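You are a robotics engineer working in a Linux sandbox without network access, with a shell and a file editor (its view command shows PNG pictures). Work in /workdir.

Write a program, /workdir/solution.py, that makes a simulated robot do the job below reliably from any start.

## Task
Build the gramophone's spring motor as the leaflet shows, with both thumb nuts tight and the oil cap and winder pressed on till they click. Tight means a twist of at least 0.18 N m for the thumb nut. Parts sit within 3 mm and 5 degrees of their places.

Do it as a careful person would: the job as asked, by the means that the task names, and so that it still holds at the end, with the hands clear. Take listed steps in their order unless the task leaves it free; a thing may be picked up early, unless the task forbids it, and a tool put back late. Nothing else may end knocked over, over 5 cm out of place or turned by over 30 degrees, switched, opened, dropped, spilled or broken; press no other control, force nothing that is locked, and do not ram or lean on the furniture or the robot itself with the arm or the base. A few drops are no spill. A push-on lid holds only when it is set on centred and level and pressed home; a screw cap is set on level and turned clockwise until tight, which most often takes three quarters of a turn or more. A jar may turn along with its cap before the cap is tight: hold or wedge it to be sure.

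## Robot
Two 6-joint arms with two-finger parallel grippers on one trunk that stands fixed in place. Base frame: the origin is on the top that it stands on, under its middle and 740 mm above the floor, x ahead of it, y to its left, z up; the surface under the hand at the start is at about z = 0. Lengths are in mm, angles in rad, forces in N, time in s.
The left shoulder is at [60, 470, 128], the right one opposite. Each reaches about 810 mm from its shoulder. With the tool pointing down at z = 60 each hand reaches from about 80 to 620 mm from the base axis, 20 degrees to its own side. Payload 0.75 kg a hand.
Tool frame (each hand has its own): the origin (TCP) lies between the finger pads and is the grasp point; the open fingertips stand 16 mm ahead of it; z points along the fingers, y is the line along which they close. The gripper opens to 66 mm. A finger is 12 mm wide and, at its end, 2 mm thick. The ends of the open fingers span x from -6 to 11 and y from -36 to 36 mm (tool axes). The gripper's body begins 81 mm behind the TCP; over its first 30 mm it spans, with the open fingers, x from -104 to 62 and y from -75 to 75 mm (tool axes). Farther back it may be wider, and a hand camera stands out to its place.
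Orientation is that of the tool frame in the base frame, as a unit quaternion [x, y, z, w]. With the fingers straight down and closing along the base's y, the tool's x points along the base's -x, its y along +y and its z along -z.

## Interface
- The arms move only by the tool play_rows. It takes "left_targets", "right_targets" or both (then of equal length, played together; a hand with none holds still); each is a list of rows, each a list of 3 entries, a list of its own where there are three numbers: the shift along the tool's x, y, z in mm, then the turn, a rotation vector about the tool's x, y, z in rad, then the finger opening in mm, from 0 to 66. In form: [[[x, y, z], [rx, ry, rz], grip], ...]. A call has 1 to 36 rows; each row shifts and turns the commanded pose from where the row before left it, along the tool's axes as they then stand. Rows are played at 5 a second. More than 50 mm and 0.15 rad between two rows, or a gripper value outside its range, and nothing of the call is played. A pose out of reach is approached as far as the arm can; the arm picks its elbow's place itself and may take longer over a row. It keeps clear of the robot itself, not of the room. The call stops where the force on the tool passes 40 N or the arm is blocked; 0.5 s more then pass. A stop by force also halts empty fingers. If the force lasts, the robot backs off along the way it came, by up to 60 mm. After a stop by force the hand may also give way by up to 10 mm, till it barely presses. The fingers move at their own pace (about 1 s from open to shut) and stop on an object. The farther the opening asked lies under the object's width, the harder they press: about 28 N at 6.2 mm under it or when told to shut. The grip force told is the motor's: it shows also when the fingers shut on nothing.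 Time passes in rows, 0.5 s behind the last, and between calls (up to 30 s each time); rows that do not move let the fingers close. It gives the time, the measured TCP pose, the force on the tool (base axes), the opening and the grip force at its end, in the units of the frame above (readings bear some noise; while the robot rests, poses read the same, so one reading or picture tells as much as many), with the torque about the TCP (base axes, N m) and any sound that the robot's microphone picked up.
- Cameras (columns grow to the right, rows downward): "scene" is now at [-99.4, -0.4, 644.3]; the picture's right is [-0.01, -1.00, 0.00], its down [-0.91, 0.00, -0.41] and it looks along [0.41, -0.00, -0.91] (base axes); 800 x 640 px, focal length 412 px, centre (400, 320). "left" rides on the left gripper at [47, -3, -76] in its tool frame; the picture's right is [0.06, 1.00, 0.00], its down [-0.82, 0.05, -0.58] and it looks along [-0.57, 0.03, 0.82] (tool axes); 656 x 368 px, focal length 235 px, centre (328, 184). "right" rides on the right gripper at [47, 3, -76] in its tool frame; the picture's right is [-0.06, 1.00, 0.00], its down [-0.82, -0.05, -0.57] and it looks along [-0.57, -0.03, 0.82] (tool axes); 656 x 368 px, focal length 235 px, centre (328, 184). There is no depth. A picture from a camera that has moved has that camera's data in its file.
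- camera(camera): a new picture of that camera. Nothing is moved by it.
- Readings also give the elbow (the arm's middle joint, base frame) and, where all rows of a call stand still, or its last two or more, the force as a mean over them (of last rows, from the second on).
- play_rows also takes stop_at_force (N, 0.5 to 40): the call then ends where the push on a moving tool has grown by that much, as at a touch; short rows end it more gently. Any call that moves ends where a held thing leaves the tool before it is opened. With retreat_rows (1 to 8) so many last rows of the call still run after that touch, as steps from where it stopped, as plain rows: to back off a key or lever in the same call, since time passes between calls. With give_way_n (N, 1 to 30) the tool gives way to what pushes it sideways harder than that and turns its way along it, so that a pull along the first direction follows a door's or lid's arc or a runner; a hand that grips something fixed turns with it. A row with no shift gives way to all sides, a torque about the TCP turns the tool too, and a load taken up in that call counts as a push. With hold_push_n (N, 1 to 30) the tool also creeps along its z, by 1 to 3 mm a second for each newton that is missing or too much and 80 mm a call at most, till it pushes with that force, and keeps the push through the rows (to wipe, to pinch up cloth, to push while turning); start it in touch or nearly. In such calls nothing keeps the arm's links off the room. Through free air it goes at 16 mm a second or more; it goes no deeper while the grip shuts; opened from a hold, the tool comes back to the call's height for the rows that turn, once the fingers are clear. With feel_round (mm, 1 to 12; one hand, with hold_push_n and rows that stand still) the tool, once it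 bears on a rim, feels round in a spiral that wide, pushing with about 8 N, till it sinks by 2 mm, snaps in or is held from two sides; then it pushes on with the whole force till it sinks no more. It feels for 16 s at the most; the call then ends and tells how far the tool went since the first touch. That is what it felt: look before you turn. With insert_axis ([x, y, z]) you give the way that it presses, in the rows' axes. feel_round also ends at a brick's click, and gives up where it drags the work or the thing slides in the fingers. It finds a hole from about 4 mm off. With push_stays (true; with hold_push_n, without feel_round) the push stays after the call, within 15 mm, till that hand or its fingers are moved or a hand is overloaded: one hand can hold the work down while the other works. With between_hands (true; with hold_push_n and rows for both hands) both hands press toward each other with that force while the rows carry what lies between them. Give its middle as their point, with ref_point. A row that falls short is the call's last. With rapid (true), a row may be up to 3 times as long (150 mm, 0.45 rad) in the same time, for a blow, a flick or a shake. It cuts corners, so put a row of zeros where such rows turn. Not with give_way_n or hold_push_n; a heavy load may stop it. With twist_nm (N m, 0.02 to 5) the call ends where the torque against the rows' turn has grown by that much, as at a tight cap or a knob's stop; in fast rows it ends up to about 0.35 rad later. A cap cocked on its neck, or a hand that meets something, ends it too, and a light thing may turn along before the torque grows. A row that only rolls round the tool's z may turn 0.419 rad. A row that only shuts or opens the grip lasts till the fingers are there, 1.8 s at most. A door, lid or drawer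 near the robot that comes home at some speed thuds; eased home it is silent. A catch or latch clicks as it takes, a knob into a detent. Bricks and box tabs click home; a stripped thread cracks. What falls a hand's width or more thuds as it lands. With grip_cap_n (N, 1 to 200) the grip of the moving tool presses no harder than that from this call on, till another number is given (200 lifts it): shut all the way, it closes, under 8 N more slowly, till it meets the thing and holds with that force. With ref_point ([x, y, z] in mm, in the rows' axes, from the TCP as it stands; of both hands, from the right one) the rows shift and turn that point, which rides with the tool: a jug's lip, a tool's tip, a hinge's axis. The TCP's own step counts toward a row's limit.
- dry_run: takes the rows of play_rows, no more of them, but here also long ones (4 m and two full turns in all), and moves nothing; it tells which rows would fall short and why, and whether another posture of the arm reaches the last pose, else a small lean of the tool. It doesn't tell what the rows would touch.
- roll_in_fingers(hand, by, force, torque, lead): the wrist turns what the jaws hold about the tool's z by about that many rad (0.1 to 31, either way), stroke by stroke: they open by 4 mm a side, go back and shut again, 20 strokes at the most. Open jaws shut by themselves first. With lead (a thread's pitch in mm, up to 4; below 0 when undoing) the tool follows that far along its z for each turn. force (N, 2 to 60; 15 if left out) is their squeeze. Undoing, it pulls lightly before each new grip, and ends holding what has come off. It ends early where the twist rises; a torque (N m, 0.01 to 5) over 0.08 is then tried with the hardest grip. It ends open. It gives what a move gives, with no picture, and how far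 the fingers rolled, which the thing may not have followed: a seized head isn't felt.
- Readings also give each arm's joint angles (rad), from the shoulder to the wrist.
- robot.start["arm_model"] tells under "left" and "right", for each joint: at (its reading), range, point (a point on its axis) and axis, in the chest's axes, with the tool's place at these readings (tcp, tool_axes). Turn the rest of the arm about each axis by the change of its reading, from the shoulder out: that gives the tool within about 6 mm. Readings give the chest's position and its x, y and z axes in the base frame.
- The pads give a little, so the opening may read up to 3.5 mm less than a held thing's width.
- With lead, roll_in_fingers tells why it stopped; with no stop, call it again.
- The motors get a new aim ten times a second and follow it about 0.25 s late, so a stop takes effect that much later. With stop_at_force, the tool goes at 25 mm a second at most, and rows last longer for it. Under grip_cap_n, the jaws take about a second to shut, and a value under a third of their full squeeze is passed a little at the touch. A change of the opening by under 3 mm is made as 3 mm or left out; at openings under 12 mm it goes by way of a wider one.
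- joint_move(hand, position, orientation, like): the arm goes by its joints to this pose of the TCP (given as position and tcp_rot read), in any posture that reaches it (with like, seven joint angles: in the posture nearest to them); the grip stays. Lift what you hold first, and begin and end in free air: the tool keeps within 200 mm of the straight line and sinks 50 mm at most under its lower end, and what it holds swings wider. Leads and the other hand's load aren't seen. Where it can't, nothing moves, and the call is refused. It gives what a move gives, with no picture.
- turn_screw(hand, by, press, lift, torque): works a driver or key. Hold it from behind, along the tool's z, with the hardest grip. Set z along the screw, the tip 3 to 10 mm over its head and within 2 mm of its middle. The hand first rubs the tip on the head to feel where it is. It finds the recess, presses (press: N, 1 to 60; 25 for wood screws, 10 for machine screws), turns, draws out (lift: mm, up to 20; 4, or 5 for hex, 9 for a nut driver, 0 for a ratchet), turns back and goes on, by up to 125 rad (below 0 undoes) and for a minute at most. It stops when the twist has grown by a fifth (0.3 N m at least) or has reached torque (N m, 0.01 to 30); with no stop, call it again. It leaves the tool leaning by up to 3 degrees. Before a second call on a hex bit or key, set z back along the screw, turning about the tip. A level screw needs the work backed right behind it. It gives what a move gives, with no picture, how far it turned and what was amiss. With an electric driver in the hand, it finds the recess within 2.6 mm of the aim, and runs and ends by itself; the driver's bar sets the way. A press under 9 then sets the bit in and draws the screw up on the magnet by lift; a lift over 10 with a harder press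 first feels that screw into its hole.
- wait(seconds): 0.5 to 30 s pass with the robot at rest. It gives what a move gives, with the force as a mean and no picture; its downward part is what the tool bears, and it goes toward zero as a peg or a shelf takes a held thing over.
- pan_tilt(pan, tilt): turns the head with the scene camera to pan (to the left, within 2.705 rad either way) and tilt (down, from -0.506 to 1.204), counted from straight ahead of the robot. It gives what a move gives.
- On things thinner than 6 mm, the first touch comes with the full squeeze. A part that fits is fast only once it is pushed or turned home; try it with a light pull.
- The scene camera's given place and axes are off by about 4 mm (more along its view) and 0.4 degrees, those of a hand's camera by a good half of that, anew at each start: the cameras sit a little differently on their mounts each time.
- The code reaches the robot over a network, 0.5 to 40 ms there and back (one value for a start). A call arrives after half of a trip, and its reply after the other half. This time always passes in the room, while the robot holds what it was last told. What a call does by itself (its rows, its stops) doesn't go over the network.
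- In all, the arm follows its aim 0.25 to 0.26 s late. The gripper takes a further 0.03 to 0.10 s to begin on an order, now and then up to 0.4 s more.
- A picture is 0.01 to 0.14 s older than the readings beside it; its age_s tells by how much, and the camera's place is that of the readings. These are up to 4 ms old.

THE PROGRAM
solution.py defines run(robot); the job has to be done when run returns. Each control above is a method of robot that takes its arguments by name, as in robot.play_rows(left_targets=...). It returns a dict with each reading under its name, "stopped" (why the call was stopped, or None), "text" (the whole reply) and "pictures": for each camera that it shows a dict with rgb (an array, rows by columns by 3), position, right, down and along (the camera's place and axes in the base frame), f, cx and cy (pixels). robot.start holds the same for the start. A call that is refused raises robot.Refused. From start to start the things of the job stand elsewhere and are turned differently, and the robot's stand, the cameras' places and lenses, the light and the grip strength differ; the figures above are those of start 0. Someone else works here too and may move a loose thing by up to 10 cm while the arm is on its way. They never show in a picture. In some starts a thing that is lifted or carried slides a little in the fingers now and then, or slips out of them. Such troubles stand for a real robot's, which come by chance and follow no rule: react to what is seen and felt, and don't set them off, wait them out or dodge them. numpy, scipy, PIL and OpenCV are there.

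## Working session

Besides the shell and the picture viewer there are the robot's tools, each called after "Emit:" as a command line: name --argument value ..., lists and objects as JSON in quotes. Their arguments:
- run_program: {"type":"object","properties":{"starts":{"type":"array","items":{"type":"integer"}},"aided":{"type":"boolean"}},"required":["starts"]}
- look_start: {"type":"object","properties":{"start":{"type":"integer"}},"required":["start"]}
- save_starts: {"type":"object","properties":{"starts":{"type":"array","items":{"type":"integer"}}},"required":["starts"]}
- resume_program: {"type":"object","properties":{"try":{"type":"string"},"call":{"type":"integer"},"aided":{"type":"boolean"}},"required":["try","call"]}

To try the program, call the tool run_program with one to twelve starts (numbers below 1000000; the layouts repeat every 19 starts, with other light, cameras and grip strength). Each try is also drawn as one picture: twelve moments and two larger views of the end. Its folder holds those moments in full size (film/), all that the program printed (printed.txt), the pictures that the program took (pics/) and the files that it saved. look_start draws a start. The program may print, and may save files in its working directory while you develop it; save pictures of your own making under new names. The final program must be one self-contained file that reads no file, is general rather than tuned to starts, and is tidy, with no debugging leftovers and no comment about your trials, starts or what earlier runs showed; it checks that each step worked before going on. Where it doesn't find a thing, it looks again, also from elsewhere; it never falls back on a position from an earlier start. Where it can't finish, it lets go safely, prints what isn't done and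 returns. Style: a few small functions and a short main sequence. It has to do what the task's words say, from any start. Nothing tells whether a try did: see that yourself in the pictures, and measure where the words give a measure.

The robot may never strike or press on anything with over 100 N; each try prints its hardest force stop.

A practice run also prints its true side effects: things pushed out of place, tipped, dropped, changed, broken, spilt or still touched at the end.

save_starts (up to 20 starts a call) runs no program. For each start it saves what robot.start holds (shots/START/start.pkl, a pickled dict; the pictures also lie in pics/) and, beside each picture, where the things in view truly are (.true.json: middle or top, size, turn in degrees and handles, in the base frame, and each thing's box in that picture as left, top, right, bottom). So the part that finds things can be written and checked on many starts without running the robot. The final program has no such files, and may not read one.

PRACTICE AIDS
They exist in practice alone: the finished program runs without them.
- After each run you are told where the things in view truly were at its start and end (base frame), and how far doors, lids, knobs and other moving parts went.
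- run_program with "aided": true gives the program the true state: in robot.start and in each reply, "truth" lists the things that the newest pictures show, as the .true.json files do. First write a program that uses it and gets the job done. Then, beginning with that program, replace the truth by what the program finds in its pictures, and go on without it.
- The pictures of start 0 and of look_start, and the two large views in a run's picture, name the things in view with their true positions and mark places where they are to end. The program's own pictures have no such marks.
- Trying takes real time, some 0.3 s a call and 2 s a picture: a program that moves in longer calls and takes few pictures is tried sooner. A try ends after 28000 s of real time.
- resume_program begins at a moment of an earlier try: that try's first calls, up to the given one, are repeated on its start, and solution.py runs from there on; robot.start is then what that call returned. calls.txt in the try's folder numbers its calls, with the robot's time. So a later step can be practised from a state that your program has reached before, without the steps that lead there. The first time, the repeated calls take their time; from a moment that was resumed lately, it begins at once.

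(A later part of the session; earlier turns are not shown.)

```bash
cd /workdir && cat parts.py
```

```text
from core import *

# ---------------------------------------------------------------- the parts
# A shape is a list of convex pieces, each a material and a cloud of points.

def ring(radius, z):
    return circle([0, 0, z], radius, 0)[:, :3]


def drum(material, radius, bottom, top, top_radius=None):
    return material, np.vstack([ring(radius, bottom), ring(top_radius or radius, top)])


def block(material, half_x, half_y, bottom, top):
    return material, np.vstack([corners(-half_x, half_x, -half_y, half_y, z) for z in (bottom, top)])


def face(material, radius, z):
    return material, ring(radius, z)


def bore(height, radius=3.4):
    return [face("hole", radius, -0.01), face("hole", radius, height + 0.02)]


def placed(piece, position, turn=(0, 0, 0)):
    return piece[0], apply(pose(position, turn), piece[1])


def ball(position, radius):
    return "steel", position + radius * np.vstack([ring(np.cos(a), np.sin(a)) for a in np.linspace(-1.3, 1.3, 7)])


POSTS = np.array([[0, 90.5, 90], [0, 45.3, 85], [0, 9, 68], [0, -23.3, 95], [0, -53.5, 79], [0, -90.5, 90]])

SHAPES = {
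    "fibre wheel": [drum("mirror", 5.5, 0, 5), drum("red", 22.8, 5, 11), drum("mirror", 5.5, 11, 25),
                    drum("mirror", 8.6, 25, 38), face("steel", 8.4, 38.01), *bore(38, 3.1)],
    "spring barrel": [drum("dark", 23.7, 0, 19), drum("brass", 27.8, 19, 25), *bore(25, 3.1)],
    "ratchet": [drum("dark", 10.5, 0, 15), face("dark", 10.4, 15.01), *bore(15, 3.1)],
    "brass wheel": [drum("mirror", 6, 0, 17), drum("mirror", 8.6, 17, 27), drum("brass", 22.8, 27, 32),
                    drum("brass", 7.5, 32, 40.5), *bore(40.5)],
    "governor": [drum("mirror", 6.7, 0, 13), drum("mirror", 4.8, 13, 31), drum("brass", 8.5, 31, 40.5), *bore(40.5),
                 *[ball([11.5 * np.cos(a), 11.5 * np.sin(a), 22], 4.5) for a in np.radians([90, 210, 330])]],
    "pillar": [drum("mirror", 9, 0, 42), face("steel", 8.8, 42.01), *bore(42)],
    "rubber cushion": [drum("red", 9.8, 0, 9), *bore(9)],
    "thumb nut": [drum("brass", 12.7, 0, 13), *bore(13, 3.1)],
    "turntable hub": [drum("mirror", 15, 0, 9), drum("steel", 15, 9, 11.5, 7.5), drum("mirror", 7.5, 11.5, 17, 6.5), *bore(17)],
    "oil cap": [drum("cream", 8, 0, 14), drum("white", 8, 14, 17, 5.5), face("hole", 3.1, -0.01)],
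    "winder": [drum("brass", 9, 0, 18), face("hole", 3.2, -0.01), block("brass", 13, 2.2, 18.3, 33.5),
               *[placed(drum("brass", 10.2, -2.2, 2.2), [x, 0, 28.8], X * np.pi / 2) for x in (-13.2, 13.2)]],
    "motor bridge": [block("green", 105, 14, 0, 9), *[placed(face("hole", 3.7, 9.02), [y, 0, 0]) for y in POSTS[:, 1]]],
    "motor bed": [block("dark", 55, 115, 8, PLATE_TOP), ("brass", LABEL)],
}
# Seen from close by, a side that faces up is as bright as a top.
LYING_SHAPES = {
    "governor": [drum("steel", 5.6, 0, 4), drum("steel", 7.4, 4, 14), drum("steel", 4.8, 14, 31), *SHAPES["governor"][2:]],
    "pillar": [drum("steel", 9, 0, 42), *bore(42)],
    "oil cap": [drum("pale", 8, 0, 14), drum("pale", 8, 14, 17, 5.5)],
}
CLOUDS = {name: np.vstack([points for _, points in shape]) for name, shape in SHAPES.items()}
HEIGHTS = {name: points[:, 2].max() for name, points in CLOUDS.items()}
SMALL_PARTS = [name for name, points in CLOUDS.items() if np.ptp(points) < 100]
Thing = namedtuple("Thing", "name pose score")

# How each part may lie when it doesn't stand: the tilt of its axis in degrees.
TILTS = {"governor": [90, 180], "brass wheel": [61, 180], "fibre wheel": [116, 180], "winder": [108], "pillar": [90],
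         "ratchet": [90], "rubber cushion": [90], "thumb nut": [90], "oil cap": [90]}

# The headings to try for standing parts that aren't round.
UPRIGHT_YAWS = {"governor": (0, 0.7, 1.4), "winder": np.arange(0, 3, 0.52), "motor bed": (-0.3, 0, 0.3)}


def upright(T):
    return T[2, 2] > 0.95


def has_heading(name, T):
    """Whether a turn about the upright makes a difference to a part at pose T."""
    return name in ("winder", "motor bridge") or abs(T[2, 2]) < 0.95


def middle(name, T):
    return apply(T, Z * HEIGHTS[name] / 2)


def resting(name, spot, tilt, yaw):
    """The pose of a part that rests on the table or a ledge with its middle over a spot."""
    T = pose(turn=Z * yaw) @ pose(turn=X * np.radians(tilt))
    T[:3, 3] = spot - np.r_[middle(name, T)[:2], apply(T, CLOUDS[name])[:, 2].min() if tilt else 0]
    return T


# ---------------------------------------------------------------- finding parts

# How telling each material is, and the ranges of its log brightness, redness and blueness against the table top.
MATERIALS = {
    "table": (0, [[-0.5, -0.05, -0.1], [0.2, 0.05, 0.06]]),
    "wood": (0, [[-0.9, 0.09, -0.45], [0.12, 0.32, -0.08]]),
    "plate": (0, [[-9, -0.6, -0.35], [-0.5, 0.3, 9]]),
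    "brass": (1, [[-2.2, -0.02, -9], [0.6, 0.28, -0.38]], [[0.05, -0.02, -9], [0.9, 0.14, -0.12]]),
    "red": (1, [[-9, 0.35, -9], [0, 9, 9]]),
    "green": (1, [[-9, -9, -9], [0, -0.25, 9]]),
    "dark": (1, [[-9, -0.4, -0.2], [-0.9, 0.2, 9]]),
    "hole": (0.7, [[-9, -9, -9], [-1.1, 9, 9]]),
    "steel": (1, [[-1.7, -0.3, 0.08], [9, 0.15, 9]]),
    "mirror": (0.5, [[-1.8, -0.2, -0.5], [-0.33, 0.5, 9]], [[-1.8, -0.2, 0.1], [9, 0.1, 9]]),
    "paper": (1, [[-0.7, -0.2, 0.03], [9, 0.05, 9]]),
    "white": (1, [[0.13, -0.08, -0.02], [9, 0.04, 0.11]]),
    "cream": (0.5, [[-0.5, -0.1, 0.03], [0.4, 0.04, 0.13]]),
}
MATERIALS["pale"] = 1, MATERIALS["white"][1], MATERIALS["cream"][1]


def ground(view, pixels, z=0):
    """Where the rays of pixels meet the level z."""
    rays = np.concatenate([(pixels - view.centre) / view.f, np.ones_like(pixels[..., :1])], -1) @ view.camera[:3, :3].T
    return view.camera[:3, 3] + rays * (z - view.camera[2, 3]) / np.minimum(rays[..., 2:], -1e-3)


def edge_field(layers):
    """Cosine and sine of twice the edges' angle, and the edges' strength."""
    gx, gy = (np.array([cv2.Sobel(layer, -1, *d, scale=1 / 8) for layer in layers]) for d in ((1, 0), (0, 1)))
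    power = (gx ** 2 + gy ** 2).sum(0) + 1e-9
    return (gx ** 2 - gy ** 2).sum(0) / power, (2 * gx * gy).sum(0) / power, np.sqrt(power)


def likeness(tones, material):
    insides = [np.minimum(tones - low, high - tones) for low, high in np.float32(MATERIALS[material][1:])]
    return np.max([np.clip(inside / np.float32([0.25, 0.05, 0.07]) + 0.5, 0, 1).prod(-1) for inside in insides], 0)


def pixel_grid(view):
    return np.indices(view.free.shape)[::-1].transpose(1, 2, 0).astype(float)


def tones_of(view):
    """Log brightness, redness and blueness of each pixel against the table top around it."""
    tones = np.log(view.smooth + 8) @ np.float32([[1 / 3, 1, 0], [1 / 3, -1, -1], [1 / 3, 0, 1]])
    spots = ground(view, pixel_grid(view))
    samples = tones[(view.free > 0) & (abs(spots[..., 0] - 170) < 230) & (abs(spots[..., 1]) < 600)][::13]
    if len(samples) > 100:
        table = np.median(samples[samples[:, 0] >= np.median(samples[:, 0])], 0)
        for _ in range(5):
            table = np.average(samples, 0, 1e-9 + np.exp(-0.5 * (((samples - table) / [0.2, 0.05, 0.08]) ** 2).sum(1)))
        tones = tones - np.float32(table)
    tones = tones @ np.float32([[1, 0.1, -0.27], [0, 1, 0], [0, 0, 1]])
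    plain = likeness(tones, "table") * view.free
    return tones - cv2.blur(tones * plain[..., None], (61, 61)) / (cv2.blur(plain, (61, 61))[..., None] + 0.05)


def evidence(view):
    """For each pixel: how much it looks like each material, how unlike the table, and the edge through it."""
    tones = tones_of(view)
    maps = {material: likeness(tones, material) * view.free for material in MATERIALS}
    cosine, sine, strength = edge_field(np.log(view.smooth + 8).transpose(2, 0, 1))
    weight = strength / (strength + 0.08) * view.free
    unshadowed = tones - np.clip(tones, np.float32([-0.7, 0, -0.04]), np.float32([0.1, 0.03, 0]))
    odd = np.minimum(norm(unshadowed / np.float32([0.4, 0.22, 0.13]), axis=-1), 1) * view.free
    return dict(maps, cosine=cosine * weight, sine=sine * weight, odd=odd)


def draw(view, shape, T, margin, fine=3):
    """How much of each pixel of a window every piece covers, and the window's corner."""
    pixels = [view.pixels(apply(T, points)) for _, points in shape]
    corner = np.floor(np.vstack(pixels).min(0)).astype(int) - margin
    size = np.minimum(np.ceil(np.vstack(pixels).max(0)).astype(int) + margin + 1 - corner, 700)
    level = apply(inv(T), view.camera[:3, 3])[2]
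    labels = np.zeros(size[::-1] * fine, np.uint8)
    for i in np.argsort([-abs(points[:, 2].mean() - level) for _, points in shape]):
        hull = cv2.convexHull(np.int32(((pixels[i] - corner + 0.5) * fine - 0.5) * 8))
        cv2.fillConvexPoly(labels, hull, int(i) + 1, shift=3)
    return [cv2.resize(np.float32(labels == i), size, interpolation=cv2.INTER_AREA) for i in range(len(shape) + 1)], corner


def window(image, corner, size):
    return cv2.warpAffine(image, np.float32([[1, 0, -corner[0]], [0, 1, -corner[1]]]), tuple(size), flags=cv2.INTER_NEAREST)


def templates(view, name, T, scale):
    """What a part at pose T adds to each map of evidence, and the corner of the window for it."""
    band = int(np.ceil(1 + 2.5 * scale))
    shape = SHAPES[name] if upright(T) or scale < 0.75 else LYING_SHAPES.get(name, SHAPES[name])
    layers, corner = draw(view, shape, T, band + 1)
    edged = layers[:-3] if name == "winder" else layers  # the three pieces of its wings are one seamless plate
    cosine, sine, strength = edge_field([cv2.GaussianBlur(layer, (0, 0), 0.7) for layer in edged])
    out, total = {}, 1e-9
    for material in {m for m, _ in shape}:
        inside = sum(layer for layer, (m, _) in zip(layers[1:], shape) if m == material)
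        around = cv2.dilate(inside, cv2.getStructuringElement(cv2.MORPH_ELLIPSE, (2 * band + 1,) * 2)) - inside
        weight = MATERIALS[material][0] * inside.sum() ** 0.4
        out[material] = weight * (inside / (inside.sum() + 1e-6) - around / (around.sum() + 1e-6))
        total += weight
    out = {material: 0.5 * template / total for material, template in out.items()}
    strength *= 0.7 / strength.sum()
    return dict(out, cosine=cosine * strength, sine=sine * strength), corner


def match(view, name, T, reach):
    """Shifts a part level, by up to reach mm, to where it best explains the picture. Gives its score and pose."""
    if view.maps is None:
        view.maps = evidence(view)
    centre = middle(name, T)
    depth = apply(inv(view.camera), centre)[2]
    if depth < 40 or norm(view.pixels(centre) - view.centre) > 500:
        return 0.0, T
    expected, corner = templates(view, name, T, view.f / depth)
    r = int(np.ceil(reach * view.f / depth))
    scores = sum(cv2.matchTemplate(window(view.maps[key], corner - r, np.array(template.shape[::-1]) + 2 * r),
                                   np.float32(template), cv2.TM_CCORR) for key, template in expected.items())
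    _, score, _, peak = cv2.minMaxLoc(cv2.resize(scores, None, fx=5, fy=5, interpolation=cv2.INTER_CUBIC))
    return score, moved(T, ground(view, view.pixels(centre) + (np.array(peak) - 2) / 5 - r, centre[2]) - centre)


def turned(name, T, angle):
    centre = pose(middle(name, T))
    return centre @ pose(turn=Z * angle) @ inv(centre) @ T


def best(matches):
    return max(matches, key=lambda m: m[0])


def refine(view, name, T):
    """A finer match that also turns the part about the upright, where that makes a difference."""
    score, T = match(view, name, T, 3)
    if name in UPRIGHT_YAWS or has_heading(name, T):
        for angle in 0.2 / 2 ** (np.arange(4) if name in SMALL_PARTS else np.arange(1, 7)):
            score, T = best([(score, T)] + [match(view, name, turned(name, T, a), 2) for a in (angle, -angle)])
    return score, T


def refine_widely(view, name, T):
    """As refine, but a lying winder, whose three lobes look much alike, is tried all three ways round."""
    turns = (0, 2.09, -2.09) if name == "winder" and not upright(T) else (0,)
    return best(refine(view, name, match(view, name, turned(name, T, a), 6)[1] if a else T) for a in turns)


def bridge_outline(eye):
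    return np.vstack([line(a, b, 0, 4.0) for a, b in sides(corners(-105, 105, -14, 14, 9))]
                     + [circle([y, 0, 9], 3.7, 0) for y in POSTS[:, 1]])


def relocate(view, name, T, reach):
    """The score and pose of a part that a close picture shows within reach of pose T."""
    if name != "motor bridge":
        return refine(view, name, match(view, name, T, reach)[1])
    start = slide(view, T, bridge_outline, 2 * reach)
    T, _, found = fit(view, T, bridge_outline, [reach, reach, 2, 0.005, 0.02, 0.05], start=start)
    return 2 * found - 1.2, T


def locate(view, name, pixel, reach, level=0, tilt=0, yaws=None):
    """The best score and pose that a part gets near a pixel, resting on a level with a given tilt."""
    rise = Z * middle(name, resting(name, np.zeros(3), tilt, 0))[2]
    spot = ground(view, pixel, level + rise[2]) - rise
    yaws = yaws or (np.arange(0, 6.2, 0.52) if tilt % 180 else UPRIGHT_YAWS.get(name, [0]))
    score, T = best(match(view, name, resting(name, spot, tilt, yaw), reach) for yaw in yaws)
    nudges = (0.17, -0.17) if tilt % 180 and HEIGHTS[name] > 30 else ()
    return best([(score, T)] + [match(view, name, turned(name, T, a), 4) for a in nudges])


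def silhouette(view, points):
    return cv2.convexHull(np.int32(np.clip(view.pixels(points), -3000, 3000).round()))


def find_bed(view):
    """The score and pose of the motor bed, sought widely before the robot."""
    T = locate(view, "motor bed", view.pixels(200 * X), 200)[1]
    return refine(view, "motor bed", match(view, "motor bed", T, 15)[1])
```

```bash
cd /workdir && cat room.py && sed -n 1,420p job.py
```

```text
from parts import *

# ---------------------------------------------------------------- the table top

CELL = 3.0
GRID = np.stack(np.meshgrid(np.arange(-150, 760, CELL), np.arange(-660, 660, CELL), [0], indexing="ij"), -1)[:, :, 0]
TABLE = (GRID[..., 0] > -50) & (abs(GRID[..., 1]) < 520) & (GRID[..., 0] < np.where(abs(GRID[..., 1] - 60) < 460, 640, 550))
BOARD_TOP, REST_TOP, BRIDGE_TOP = 12, 22, 69
LEAFLET = np.array([[x, y, 2.1 * x] for x in (0, 130) for y in (-215, 215)])


def cells(points):
    """The indices of the points' cells in a map of the table."""
    at = np.clip(np.int32((points[..., :2] - GRID[0, 0, :2]) / CELL + 0.5), 0, np.array(GRID.shape[:2]) - 1)
    return at[..., 0], at[..., 1]


def disc(radius):
    return cv2.getStructuringElement(cv2.MORPH_ELLIPSE, (2 * int(radius) + 1,) * 2)


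def outline_on_grid(points):
    return cv2.convexHull(np.stack(cells(points)[::-1], -1))


def footprint(points):
    return cv2.fillConvexPoly(np.zeros(GRID.shape[:2], np.uint8), outline_on_grid(points), 1) > 0


def from_above(view, image, z=0):
    return view.sample(np.float32(image), view.pixels(GRID + Z * z))


def patches(mask, least_area):
    """The patches of a map once its gaps are closed and its thin streaks gone, the largest first."""
    mask = cv2.morphologyEx(cv2.morphologyEx(np.uint8(mask), cv2.MORPH_CLOSE, disc(2)), cv2.MORPH_OPEN, disc(2))
    _, labels, stats, _ = cv2.connectedComponentsWithStats(mask)
    areas = stats[1:, cv2.CC_STAT_AREA] * CELL ** 2
    return [labels == i + 1 for i in np.argsort(-areas) if areas[i] > least_area]


def base_plate(arm, z):
    """The corners of the octagon that an arm stands on, from its front round its inner side."""
    angles = arm.sign * np.radians(22.5 - 45 * np.arange(8))
    return 108.2 * np.c_[np.cos(angles), np.sin(angles), 0 * angles] + [*arm.shoulder[:2], z]


def robot_feet(arms):
    """The solids of the camera's pole and of the arms' bases."""
    pole = np.vstack([ring(33, 0), ring(33, 120), ring(30, 300) - 90 * X])
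    base = drum("dark", 70, 0, 120)[1], block("dark", 65, 66, 0, 60)[1] - 140 * X
    plates = [np.vstack([base_plate(arm, 0), base_plate(arm, 12)]) for arm in arms]
    return [drum("dark", 48, 0, 50)[1], pole] + plates + [piece + arm.shoulder * [1, 1, 0] for arm in arms for piece in base]


def true_camera(view, arms):
    """The scene camera's pose, corrected by the edges of the arms' base plates."""
    edges = np.vstack([line(*base_plate(arm, z)[i:i + 2], -arm.sign, 3.0) for arm in arms for i, z in enumerate((12, 0, 0, 0))])
    T, _, found = fit(view, np.eye(4), lambda eye: edges, [6, 6, 6, 0.002, 0.002, 0.008], (8, 6, 4, 3, 2, 2))
    note('plates', found, twist_of(T) * [1, 1, 1, 57, 57, 57])  #dev
    return inv(T) @ view.camera if found > 0.6 else view.camera


def height_map(solids):
    heights = np.zeros(GRID.shape[:2], np.float32)
    for solid in sorted(solids, key=lambda points: points[:, 2].max()):
        cv2.fillConvexPoly(heights, outline_on_grid(solid), float(solid[:, 2].max()))
    return heights


def find_leaflet(view):
    """The score and pose of the leaflet's bottom edge: a long straight line with paper behind it and none before."""
    paper = view.maps["paper"] + view.maps["steel"] - view.maps["dark"]
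    found = []
    for yaw in np.arange(-0.35, 0.36, 0.015):
        points = apply(pose(turn=Z * yaw), GRID[GRID[:, 0, 0] > 280])
        strips = cv2.blur(view.sample(np.clip(paper, 0, 2), view.pixels(points)), (int(420 / CELL), 1))
        rise = cv2.filter2D(strips, -1, np.r_[[-1 / 14] * 7, [1 / 14] * 7], borderType=cv2.BORDER_REPLICATE)
        _, score, _, (column, row) = cv2.minMaxLoc(rise[:90])
        found.append((score, pose(points[row, column], Z * yaw)))
    return best(found)


def fixtures(feet, leaflet):
    """Heights of the robot's own feet and of the leaflet, which leans back."""
    behind, aside, _ = np.moveaxis(apply(inv(leaflet), GRID) + 6 * X, -1, 0)
    return np.maximum(np.minimum(height_map(feet), 120), np.float32(np.clip(2.1 * behind, 0, 270) * (abs(aside) < 220)))


def table_edge(view, side):
    """How far out the table top reaches on one side; a wall may stand there."""
    ys = np.arange(500, 800, CELL)
    points = np.stack(np.meshgrid(np.arange(120, 560, 10), side * ys, [0]), -1)[:, :, 0]
    is_table = np.percentile(view.sample(view.maps["table"], view.pixels(points)), 85, axis=1) > 0.4
    return max(550, ys[np.cumsum(is_table - 0.5).argmax()])


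def ledges(view, fixed, bed):
    """The level at which a part would stand on each cell: on the table, on wood or on the bed."""
    wood, green = (from_above(view, view.maps[material], BOARD_TOP) > 0.4 for material in ("wood", "green"))
    levels = np.zeros(GRID.shape[:2], np.float32)
    plate = footprint(apply(bed, CLOUDS["motor bed"]))
    for patch in patches((wood | green) & TABLE & (fixed == 0) & ~plate, 3000):
        if (patch & wood).sum() * CELL ** 2 > 1200:
            levels[footprint(cv2.boxPoints(cv2.minAreaRect(np.float32(GRID[patch][:, :2]))))] = BOARD_TOP
    levels[plate] = PLATE_TOP
    return levels


def bed_solids(bed):
    return [apply(bed, LABEL)] + [apply(bed, drum("mirror", 3, PLATE_TOP - top, 0)[1] + [x, y, top]) for x, y, top in POSTS]


def find_bridge(view, fixed, levels):
    """The bridge, from the long green patch that it makes."""
    found = []
    for patch in patches((from_above(view, view.maps["green"], 27) > 0.4) & TABLE & (fixed == 0), 2500)[:2]:
        centre = GRID[patch].mean(0) + 27 * Z
        yaw = heading(np.linalg.svd(GRID[patch] - centre + 27 * Z, full_matrices=False)[2][0])
        level = {0: 0, BOARD_TOP: REST_TOP}.get(np.median(levels[patch]), PLATE_TOP)
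        for turn in (yaw, yaw + np.pi):
            T = locate(view, "motor bridge", view.pixels(centre), 25, level, yaws=[turn])[1]
            found.append(refine(view, "motor bridge", T))
    return [Thing("motor bridge", T, score) for score, T in sorted(found, key=lambda f: -f[0])[:1]]


def level_at(view, levels, spot):
    """The level on which a part at a spot stands; that is the board's only if wood shows around it."""
    around = view.pixels(ring(28, BOARD_TOP) + spot * [1, 1, 0])[None]
    wood, table = (view.sample(np.float32(view.maps[material]), around).sum() for material in ("wood", "table"))
    level = levels[cells(spot)]
    return 0 if level == BOARD_TOP and wood < 0.8 * table else level


def identify(view, pixel, reach, levels, names, doubt):
    """Each of the named parts as it would best explain the picture near a pixel, the best first."""
    def rated(name, score, T):
        level = apply(T, CLOUDS[name])[:, 2].min()
        afloat = abs(level_at(view, levels, middle(name, T)) - level) > 2
        flattered = name == "ratchet" and not upright(T)  # a plain dark block fits the standing one too
        return Thing(name, T, score - doubt * sum([afloat, level > BOARD_TOP + 2, upright(T) == (name == "winder"), 3 * flattered]))

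    things = []
    for level in 0, BOARD_TOP, PLATE_TOP, BRIDGE_TOP:
        near = levels[cells(ground(view, pixel, max(level, 15)) + ring(25, 0))]
        for name in names if level in (0, *near) else ():
            for tilt in [0] + TILTS.get(name, []):
                things.append(rated(name, *locate(view, name, pixel, reach, level, tilt)))
    things.sort(key=lambda thing: -thing.score)
    things[:4] = [rated(thing.name, *refine_widely(view, thing.name, thing.pose)) for thing in things[:4]]
    return sorted(things, key=lambda thing: -thing.score)


def sightings(view, fixed, levels, solids, names, doubt):
    """Every spot that stands out from the table, and isn't one of the known solids, with what it could be."""
    spots, scale = ground(view, pixel_grid(view)), view.f / view.camera[2, 3]
    open_table = (TABLE & (cv2.dilate(fixed, disc(1)) == 0))[cells(spots)]
    open_table &= norm(spots - view.camera[:3, 3], axis=-1) < 2.2 * view.camera[2, 3]
    level = cv2.dilate(levels, disc(4))[cells(ground(view, pixel_grid(view), 10))]
    plain = (level == BOARD_TOP) * view.maps["wood"] + (level >= PLATE_TOP) * view.maps["plate"]
    odd = np.float32(view.maps["odd"] * (1 - plain) * open_table)

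    def rule_out(image, points):
        hull = silhouette(view, points)
        cv2.polylines(cv2.fillConvexPoly(image, hull, 0), [hull], True, 0, int(12 * scale) + 1)

    for solid in solids:
        rule_out(odd, solid)
    odd = cv2.morphologyEx(odd, cv2.MORPH_OPEN, disc(0.5 + 3.5 * scale))
    odd = (cv2.GaussianBlur(odd, (0, 0), 3 * scale) + 0.2 * cv2.GaussianBlur(odd, (0, 0), 12 * scale)) * (odd > 0.15)
    found = []
    for _ in range(120):
        _, peak, _, pixel = cv2.minMaxLoc(odd)
        if peak < 0.24:
            break
        cv2.circle(odd, pixel, int(15 * scale), 0, -1)
        found.append(identify(view, np.array(pixel, float), 18, levels, names, doubt))
        if found[-1][0].score > 0.45:
            rule_out(odd, apply(found[-1][0].pose, CLOUDS[found[-1][0].name]))
    return sorted(found, key=lambda ranked: -ranked[0].score)


def distance(a, b):
    return norm((middle(a.name, a.pose) - middle(b.name, b.pose))[:2])


def share_out(found, names):
    """Gives each named part the spot that suits it best. Of two sightings of one spot, the earlier counts."""
    spots = []
    for ranked in found:
        if all(distance(ranked[0], kept[0]) > 6 + min(abs(CLOUDS[kept[0].name][:, 0]).max(), 16) for kept in spots):
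            spots.append(ranked)
    choices = [[next(thing for thing in ranked if thing.name == name) for name in names] for ranked in spots]
    gains = [[thing.score - 0.5 * (ranked[0].score - thing.score) for thing in row] for ranked, row in zip(spots, choices)]
    gains = np.maximum(np.reshape(gains, (len(spots), len(names))) - 0.12, 0)
    given = {i: choices[i][j] for i, j in zip(*linear_sum_assignment(-gains)) if gains[i, j] > 0}
    return list(given.values()), [ranked[0] for i, ranked in enumerate(spots) if i not in given and ranked[0].score > 0.35]
from room import *
from calib import *

# ---------------------------------------------------------------- planning moves

Step = namedtuple("Step", "name post seat")
STEPS = [Step("fibre wheel", 3, 18), Step("spring barrel", 1, 18), Step("ratchet", 1, 43), Step("brass wheel", 2, 18),
         Step("governor", 4, 18), Step("pillar", 0, 18), Step("pillar", 5, 18), Step("motor bridge", 3, 60),
         Step("rubber cushion", 0, 69), Step("rubber cushion", 5, 69), Step("thumb nut", 0, 78), Step("thumb nut", 5, 78),
         Step("winder", 1, 69), Step("turntable hub", 3, 69), Step("oil cap", 4, 69)]

# Where a standing part is taken from above, and a lying one from its side: height on the part, and opening there.
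TOP_GRIPS = {"fibre wheel": (30, 15.8), "spring barrel": (19, 53.6), "ratchet": (7, 20.3), "brass wheel": (28, 43.8),
             "governor": (35, 16.6), "pillar": (32, 16.6), "motor bridge": (5, 27.6), "rubber cushion": (6, 16),
             "thumb nut": (6.5, 25), "turntable hub": (6, 28.6), "oil cap": (10, 14.8), "winder": (27, 4.2)}
SIDE_GRIPS = {"winder": (8, 18), "governor": (7, 12.2), "brass wheel": (10, 12.2), "fibre wheel": (8, 43.8), "pillar": (9, 16.6)}
PAD = np.array([3.5, 0, 12])
REVERSIBLE = ("ratchet", "pillar", "rubber cushion", "thumb nut")
LEANS = (0, 0.25, -0.25, 0.5, -0.5)
PRESS_POINTS = {"winder": 33.5, "oil cap": 17}
LEAST_SCORES = {"rubber cushion": 0.52, "thumb nut": 0.48, "winder": 0.48, "turntable hub": 0.34, "oil cap": 0.36}
NUT_TORQUE, STROKE = 0.29, 5.6
BED_VIEWS = [(0, 60, 190, 0, 0), (-30, 50, 170, -0.7, 0), (0, 75, 150, -1.57, 0), (30, 60, 150, -2.4, 0),
             (0, 20, 135, -1.57, 0), (-20, 200, 100, -1.3, 0), (0, 170, 120, -1.57, 0.5)]
SEARCH_SPOTS = np.array([(x, side * y, 0.0) for x, y in ((300, 70), (110, 70), (300, 270), (110, 270), (500, 330))
                         for side in (1, -1)])
MEETING_PLACES = np.array([(230, 110, 220), (230, 170, 250), (290, 210, 260), (200, 200, 280)])
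TRAVEL_HEIGHT = 160
REACH = 555


class NoRoom(Setback):
    """A thing is hemmed in."""


def endwise(hold):
    """Whether the fingers close along the axis of a part that has this pose in the hand."""
    return abs(hold[1, 2]) > 0.8


def grip_of(name, hold):
    """The height on a part at which the fingers take it, and their opening there."""
    if endwise(hold):
        return HEIGHTS[name] / 2, HEIGHTS[name] - 0.5
    height = apply(inv(hold), PAD)[2]
    return min(TOP_GRIPS[name], SIDE_GRIPS.get(name, TOP_GRIPS[name]), key=lambda grip: abs(grip[0] - height))


def opening_for(name, hold):
    return min(66, grip_of(name, hold)[1] + (26 if name == "rubber cushion" else 23))


def fit_to_mount(hold):
    return hold[2, 2] < -0.99


def fit_to_hand_over(name, hold):
    return grip_of(name, hold) == SIDE_GRIPS.get(name)


def panel(x0, x1, half_y, z0, z1):
    xz = np.linspace([x0, z0], [x1, z1], int(abs(x1 - x0) / 12) + 2)
    return [[x, y, z] for x, z in xz for y in np.linspace(-half_y, half_y, int(half_y / 6) + 2)]


# The gripper's rail, the housing on one side of it, the camera on the other, and the wrist.
HAND_BODY = np.vstack([panel(-42, 34, 75, -77, -77), panel(-42, 34, 75, -115, -115), panel(-80, -42, 27, -77, -77),
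                       panel(-106, -80, 27, -95, -77), panel(-106, -42, 27, -140, -140), panel(34, 62, 14, -66, -66),
                       ring(40, -150), ring(50, -240)])


def hand_points(opening):
    """Points on the outside of the gripper, in the tool frame."""
    fingers = [[x, side * (opening / 2 + y), 16 - back] for back in range(0, 90, 6) for side in (1, -1)
               for x in np.linspace(-1 - 0.37 * back, min(9 + 0.2 * back, 22), 3) for y in (0, min(2.5 + 0.45 * back, 28))]
    return np.vstack([fingers, HAND_BODY])


def skin(name):
    """Points all over the outside of a part."""
    points = CLOUDS[name]
    return np.vstack([points * [s, 1, 1] for s in np.linspace(0, 1, 12 if name == "motor bridge" else 2)])


def clearance(maps, points):
    """By how many of the growing margins the points stay clear of everything."""
    at = cells(points)
    return sum(bool((points[:, 2] > heights[at]).all()) for heights in maps)


def within_reach(arm, tool):
    return norm((apply(tool, -200 * Z) - arm.shoulder)[:2]) < REACH


def ways_to_take(name, T):
    """Height on the part, the hand's yaw and lean, and how far that is from the plainest way, for a part at pose T."""
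    if upright(T):
        yaws = heading(T[:3, 0]) + np.arange(0, 6.2, np.pi if name in ("winder", "motor bridge") else np.pi / 12)
        return [(TOP_GRIPS[name][0], yaw, lean, 2 * abs(lean) + 2 * bool(lean)) for yaw in yaws for lean in LEANS]
    if not has_heading(name, T):
        return [(SIDE_GRIPS[name][0], yaw, -lean, 1 - lean) for yaw in np.arange(0, 6.2, np.pi / 12) for lean in (0.95, 0.87, 0.78)]
    axis, slope = T[:3, 2], np.arcsin(T[2, 2])
    # A tall part is taken from its foot's side, to leave room for the other hand; a squat one from its top's, to be tipped up.
< truncated lines 301-346 >
...g on the table, grown by ever wider margins."""
        things = self.mounted + [thing for thing in self.loose + self.unknown if thing is not without]
        solids = [apply(thing.pose, piece) for thing in things for _, piece in SHAPES[thing.name]]
        heights = height_map(solids + ([] if self.bed is None else bed_solids(self.bed)))
        np.maximum.at(heights, cells(points), points[:, 2])
        heights = np.max([heights, self.fixed, self.levels + 6 * (self.levels == BOARD_TOP)], 0)
        return [cv2.dilate(heights - 5 * (heights == 0), disc(radius)) for radius in (1, 2, 3, 5)]

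    def route(self, arm, goals, maps):
        """A path through free air to the first goal and straight on through the others; None if there is none."""
        last = arm.solve(goals[-1])
        tail = None if last is None else arm.straight(last, goals[-2::-1] if len(goals) > 1 else [])
        if tail is None or not all(arm.elbow_fits(q) for q in tail):
            return None
        start, points = arm.q + arm.zero, hand_points(arm.opening)
        if arm.held:
            points = np.vstack([points, apply(arm.hold, skin(arm.held))])
        halfway = (start + tail[-1]) / 2
        hubs = [arm.solve(hand_down([230, arm.sign * y, z], 0)) for y, z in ((200, 190), (230, 250), (330, 230))]
        detours = [[halfway - [0, lift, 0, 0, 0, 0]] for lift in (0, 0.08)] + [[np.r_[q[:5], halfway[5]]] for q in hubs]
        for detour in detours:
            stations = [start, *detour, tail[-1]]
            path = [start] + [q for a, b in zip(stations, stations[1:]) for q in arm.sweep(a, b)[1:]]
            clear = all(clearance(maps[-1:], apply(arm.chain(q)[0], points) - 8 * Z)
                        and (arm.elbow_fits(q) or not arm.elbow_fits(start)) for q in path[2:-2])
            if clear and arm.allows(path + tail[-2::-1]):
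                return path
        return None

    def approach(self, arm, tool):
        """The pose at travelling height from which the tool comes down to a pose."""
        high = at_height(tool, max(tool[2, 3], TRAVEL_HEIGHT))
        outward = (apply(high, -200 * Z) - arm.shoulder) * [1, 1, 0]
        nearest = 300 - arm.elbow_room / max(0.1, -arm.sign * unit(outward)[1])
        return moved(high, unit(outward) * np.clip(norm(outward), nearest, 540) - outward)

    def go(self, arm, *goals, maps=None):
        """Travels to the first goal if the arm can also go on from there through the others."""
        high = self.approach(arm, goals[0])
        path = self.route(arm, [high, *goals], maps or self.obstacles())
        if path is None:
            return False
        arm.follow(path)
        arm.sync(arm.aim)
        arm.move(goals[0])
        return True

    def rise(self, arm, back=0):
        """Draws the hand back and up to travelling height. Once it is there, it goes on only where it can."""
        clear = moved(arm.pose, -arm.pose[:3, 2] * back) if not arm.held else moved(arm.pose, Z * back)
        for goal, step in (clear, 15), (self.approach(arm, clear), 30):
            if arm.pose[2, 3] < TRAVEL_HEIGHT - 10 or arm.straight(arm.q + arm.zero, [goal]):
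                arm.move(goal, step)

    def park(self, arm):
        """Takes an arm to its resting place, with narrower margins if it starts from a tight spot."""
        goal = hand_down([270, arm.sign * 440, 190], 0)
        if norm(gap(arm.pose, goal)[:3]) > 25 and not any(self.go(arm, goal, maps=self.obstacles()[:n]) for n in (4, 2, 1)):
            raise Setback("no way to the arm's resting place")

    def overview(self):
        """The scene camera's picture with both arms out of the way."""
        for arm in self.arms:
            self.park(arm)
        reply = self.robot.camera(camera="scene")
        self.truth = reply.get("truth")  #dev
        picture = reply["pictures"]["scene"]
        view = View(picture, camera_pose(picture) if self.scene_camera is None else self.scene_camera)
        view.maps = evidence(view)
        self.leaflet = find_leaflet(view)[1]
        self.fixed = fixtures(self.feet, self.leaflet)
        return view

    def missing(self):
        """The small parts that are still to be mounted."""
        return [step.name for step in STEPS[len(self.mounted):] if step.name in SMALL_PARTS]

    def solids(self):
        """The large things and the mounted parts, which aren't to be mistaken for loose ones."""
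        rests = [apply(thing.pose, block("wood", 108, 25, -thing.pose[2, 3], 9)[1])
                 for thing in self.loose if thing.name == "motor bridge"]
        mounted = [apply(thing.pose, CLOUDS[thing.name]) for thing in self.mounted]
        return self.feet + [apply(self.leaflet, LEAFLET)] + bed_solids(self.bed) + rests + mounted

    def fit_bed(self, view, spread, start=None):
        """The bed's pose by its edges, and the share of them found."""
        free = view.free.copy()
        for thing in self.mounted:
            view.hide(silhouette(view, apply(thing.pose, CLOUDS[thing.name]))[:, 0])
        bed, _, found = fit(view, self.bed if start is None else start, bed_outline, spread)
        view.free = free
        return bed, found

    def follow_bed(self, view):
        """Keeps up with the bed if it has been shifted."""
        level = [10, 10, 0.01, 1e-4, 1e-4, 0.1]
        bed, found = self.fit_bed(view, level)
        if found < 0.6:
            bed, found = self.fit_bed(view, level, find_bed(view)[1])
        if found > 0.6 and norm(twist_of(inv(bed) @ self.bed) * [1, 1, 0, 0, 0, 100]) > 3:
            note('BED MOVED', gap(self.bed, bed), found)  #dev
            self.mounted = [thing._replace(pose=bed @ inv(self.bed) @ thing.pose) for thing in self.mounted]
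            self.bed = bed

    def spot_parts(self, view, doubt):
        return sightings(view, self.fixed, self.levels, self.solids(), sorted(set(self.missing())), doubt)

    def identify(self, view, pixel, reach, doubt):
        """What a loose part near a pixel could be, the best first. A mounted part isn't one."""
        places = [middle(thing.name, thing.pose) for thing in self.mounted if thing.name in SMALL_PARTS]
        ranked = identify(view, pixel, reach, self.levels, sorted(set(self.missing())), doubt)
        if any(norm(middle(ranked[0].name, ranked[0].pose) - place) < 12 for place in places):
            return [thing._replace(score=0) for thing in ranked]
        return ranked

    def survey(self):
        """Takes stock of the loose parts. What a hand's camera has seen of a spot counts before the scene camera's view."""
        view = self.overview()
        self.follow_bed(view)
        self.levels = ledges(view, self.fixed, self.bed)
        bridges = [thing for thing in self.mounted if thing.name == "motor bridge"]
        for bridge in bridges:
            self.levels[footprint(apply(bridge.pose, CLOUDS[bridge.name]))] = BRIDGE_TOP
        self.loose = [] if bridges else find_bridge(view, self.fixed, self.levels) or self.glimpses
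        found = self.spot_parts(view, doubt=0.1)
        parts, self.unknown = share_out(self.close_ups + found, self.missing())
        self.loose += parts
        if self.truth:  #dev
            off = self.feet[0].mean(0) * [1, 1, 0]  #dev
            err = lambda t: min([norm((middle(i.name, i.pose) - t['centre'] - off)[:2]) for i in self.loose + self.mounted if i.name == t['name']] + [999])  #dev
            note('survey', len(found), [(t['name'], t['centre'], t['tilt'], int(err(t))) for t in self.truth if t['name'] in TOP_GRIPS and err(t) > 15], [(t.name, t.pose[:2, 3].round()) for t in self.unknown])  #dev

    def search_bed(self, view, name):
        """Takes note of a part that has missed its post, if a close picture shows it astray on the bed or the bridge."""
        known = [apply(self.bed, LABEL) + 3 * Z] + [apply(thing.pose, CLOUDS[thing.name]) for thing in self.mounted]
        found = []
        for spot in apply(self.bed, np.mgrid[-30:31:30, -100:101:20, :1].reshape(3, -1).T):
            level = self.levels[cells(spot)]
            outlines = [silhouette(view, solid) for solid in known if solid[:, 2].max() > level + 2]
            for tilt in [0] + TILTS.get(name, []):
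                score, T = locate(view, name, view.pixels(at_height(pose(spot), level + 8)[:3, 3]), 17, level, tilt)
                pixel = view.pixels(middle(name, T))
                if all(cv2.pointPolygonTest(outline, tuple(pixel), False) < 0 for outline in outlines):
                    found.append((score, pixel))
        score, pixel = best(found + [(0, None)])
        note('stray', name, score, pixel)  #dev
        if score > 0.55:
            self.close_ups.insert(0, self.identify(view, pixel, 8, doubt=0.02))

    def parallax(self, a, b):
        """How far apart two things appear to the scene camera, in mm."""
        a, b = middle(a.name, a.pose), middle(b.name, b.pose)
        return norm(np.cross(b - a, unit(a - self.scene_camera[:3, 3])))

    def seen_close(self, thing):
        return any(distance(ranked[0], thing) < 16 for ranked in self.close_ups)

    def forget(self, thing):
        self.loose, self.glimpses = [other for other in self.loose if other is not thing], []
        self.close_ups = [ranked for ranked in self.close_ups if distance(ranked[0], thing) > 16]

    def rule_out(self, thing):
        """Notes that there is no part where one seemed to be."""
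        self.forget(thing)
        self.close_ups.insert(0, [Thing(name, thing.pose, 0) for name in SMALL_PARTS])

    def seat(self, step, yaw, z):
        """The pose of a step's part on its post, with its underside at height z."""
        return self.bed @ pose([0, 0 if step.name == "motor bridge" else POSTS[step.post, 1], z], Z * yaw)

    def arms_for(self, step):
        return [arm for arm in self.arms if within_reach(arm, hand_down(self.seat(step, 0, 0)[:3, 3], 0))]


# ---------------------------------------------------------------- taking and setting down

def room_for(thing, tool, maps):
    points = hand_points(opening_for(thing.name, inv(tool) @ thing.pose))
    return clearance(maps, np.vstack([apply(tool, points - Z * back) for back in (0, 35, 70)]))


def ranked_grasps(thing, arms, takers, maps, failed=()):
    """The grasps that clear everything, the best first: roomy, plain, in sight, and by an arm that suits the step."""
    ranked = []
    for tool, cost in grasps(thing.name, thing.pose):
        room = room_for(thing, tool, maps)
        for arm in arms if room else ():
            q = arm.solve(tool @ pose(-Z * 70)) if within_reach(arm, tool) else None
            if q is not None and arm.elbow_fits(q):
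                sight_line = np.linspace(middle(thing.name, thing.pose), apply(tool, arm.mount[:3, 3]), 25)[3:]
                hidden = 3 - min(clearance(maps, sight_line), 3)
                wrong_arm = (arm in takers) != upright(thing.pose)
                tried = sum(norm(gap(tool, other)[3:]) < 0.6 for other in failed)
                faults = [4, 1.5, 0.5, 0][room - 1] + hidden + 2 * wrong_arm + 1.5 * tried + 0.3 * abs(q[5]) + abs(q[3])
                ranked.append((cost + faults, arm, tool))
    return [(arm, tool) for _, arm, tool in sorted(ranked, key=lambda option: option[0])]


def reach_for(bench, thing, arms, takers, failed=(), others=np.zeros((0, 3))):
    """Brings the best placed hand to a little way off its grasp. Gives the arm and the grasp."""
    maps, everything = bench.obstacles(thing, others), bench.obstacles(None, others)
    for arm, tool in ranked_grasps(thing, arms, takers, maps, failed)[:60]:
        if not holds(bench.other(arm)):
            bench.park(bench.other(arm))
        arm.grip = opening_for(thing.name, inv(tool) @ thing.pose)
        if bench.go(arm, tool @ pose(-Z * 70), tool, maps=everything):
            note('reach', thing.name, arm.side, thing.pose[:3, 3], 'yaw', np.degrees(yaw_of(tool)), 'lean', np.degrees(np.arccos(-tool[2, 2])), 'room', room_for(thing, tool, maps))  #dev
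            return arm, tool
    raise NoRoom(f"neither hand can get at the {thing.name}")


def inspect(bench, arm, thing):
    """Makes sure by the hand's camera what a thing is and how it lies, and where its neighbours are."""
    def likelihood(other):
        """A match counts for less if it is far from the earlier sighting, or stands where that one lay."""
        return other.score - min(0.015 * bench.parallax(thing, other), 0.12) - 0.09 * (upright(other.pose) > upright(thing.pose))

    view = arm.look()
    bench.forget(thing)
    for i, other in enumerate(bench.loose):
        if distance(other, thing) < 80:
            score, T = match(view, other.name, other.pose, 8)
            bench.loose[i] = other._replace(pose=T) if score > 0.45 else other
    if thing.name in SMALL_PARTS:
        ranked = bench.identify(view, view.pixels(middle(thing.name, thing.pose)), 16, doubt=0.04)
        if ranked[0].score > 0.36:
            bench.close_ups.insert(0, ranked)
        else:
            bench.rule_out(thing)
    else:
        ways = [relocate(view, thing.name, turned(thing.name, thing.pose, a), 12) for a in (0, np.pi)]
        ranked = [Thing(thing.name, T, score) for score, T in sorted(ways, key=lambda way: -way[0])]
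    seen = max((other for other in ranked if other.name == thing.name), key=likelihood)
    note('inspect', thing.name, gap(thing.pose, seen.pose) * [1, 1, 1, 57, 57, 57], [f"{t.name[:7]}{'' if upright(t.pose) else '~'}{t.pose[2, 3]:.0f}:{t.score:.2f}" for t in ranked[:4]])  #dev
    if seen.score < max(0.36, 0.85 * ranked[0].score):
        raise Setback(f"the {thing.name} isn't where it was seen")
    if thing.name in REVERSIBLE and seen.pose[:3, 2] @ thing.pose[:3, 2] < -0.5:
        seen = seen._replace(pose=end_for_end(seen.name, seen.pose))
    bench.loose.append(seen)
    return seen


def sight(arm, thing, reach):
    """The thing's pose as the hand's camera sees it now."""
    view = arm.look()
    score, T = relocate(view, thing.name, thing.pose, reach)
    note('sight', score, gap(thing.pose, T)[[0, 1, 2, 5]] * [1, 1, 1, 57])  #dev
    if score < (0.13 if norm(gap(thing.pose, T)[:2]) < 3 else 0.27):
        raise Setback(f"the {thing.name} isn't where it was seen")
    return thing._replace(pose=T)


def following(tool, old, new):
    """The tool's pose moved along with the thing that it is to take."""
    if has_heading(old.name, old.pose):
        return new.pose @ inv(old.pose) @ tool
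    return moved(tool, gap(old.pose, new.pose)[:3])


def feel_table(arm):
    """How much higher than reckoned the table lies under the fingertips."""
    arm.push(3, 1.6)
    height = apply(arm.pose, np.vstack(finger_points(arm.opening)))[:, 2].min()
    note('table at', height)  #dev
    arm.sync()
    return height


def close_on(arm, thing, tool):
    """From a little way off: homes in on the thing, shuts the fingers and checks the width that they hold."""
    arm.move(tool @ pose(-Z * 32), step=15)
    seen = sight(arm, thing, 8)
```

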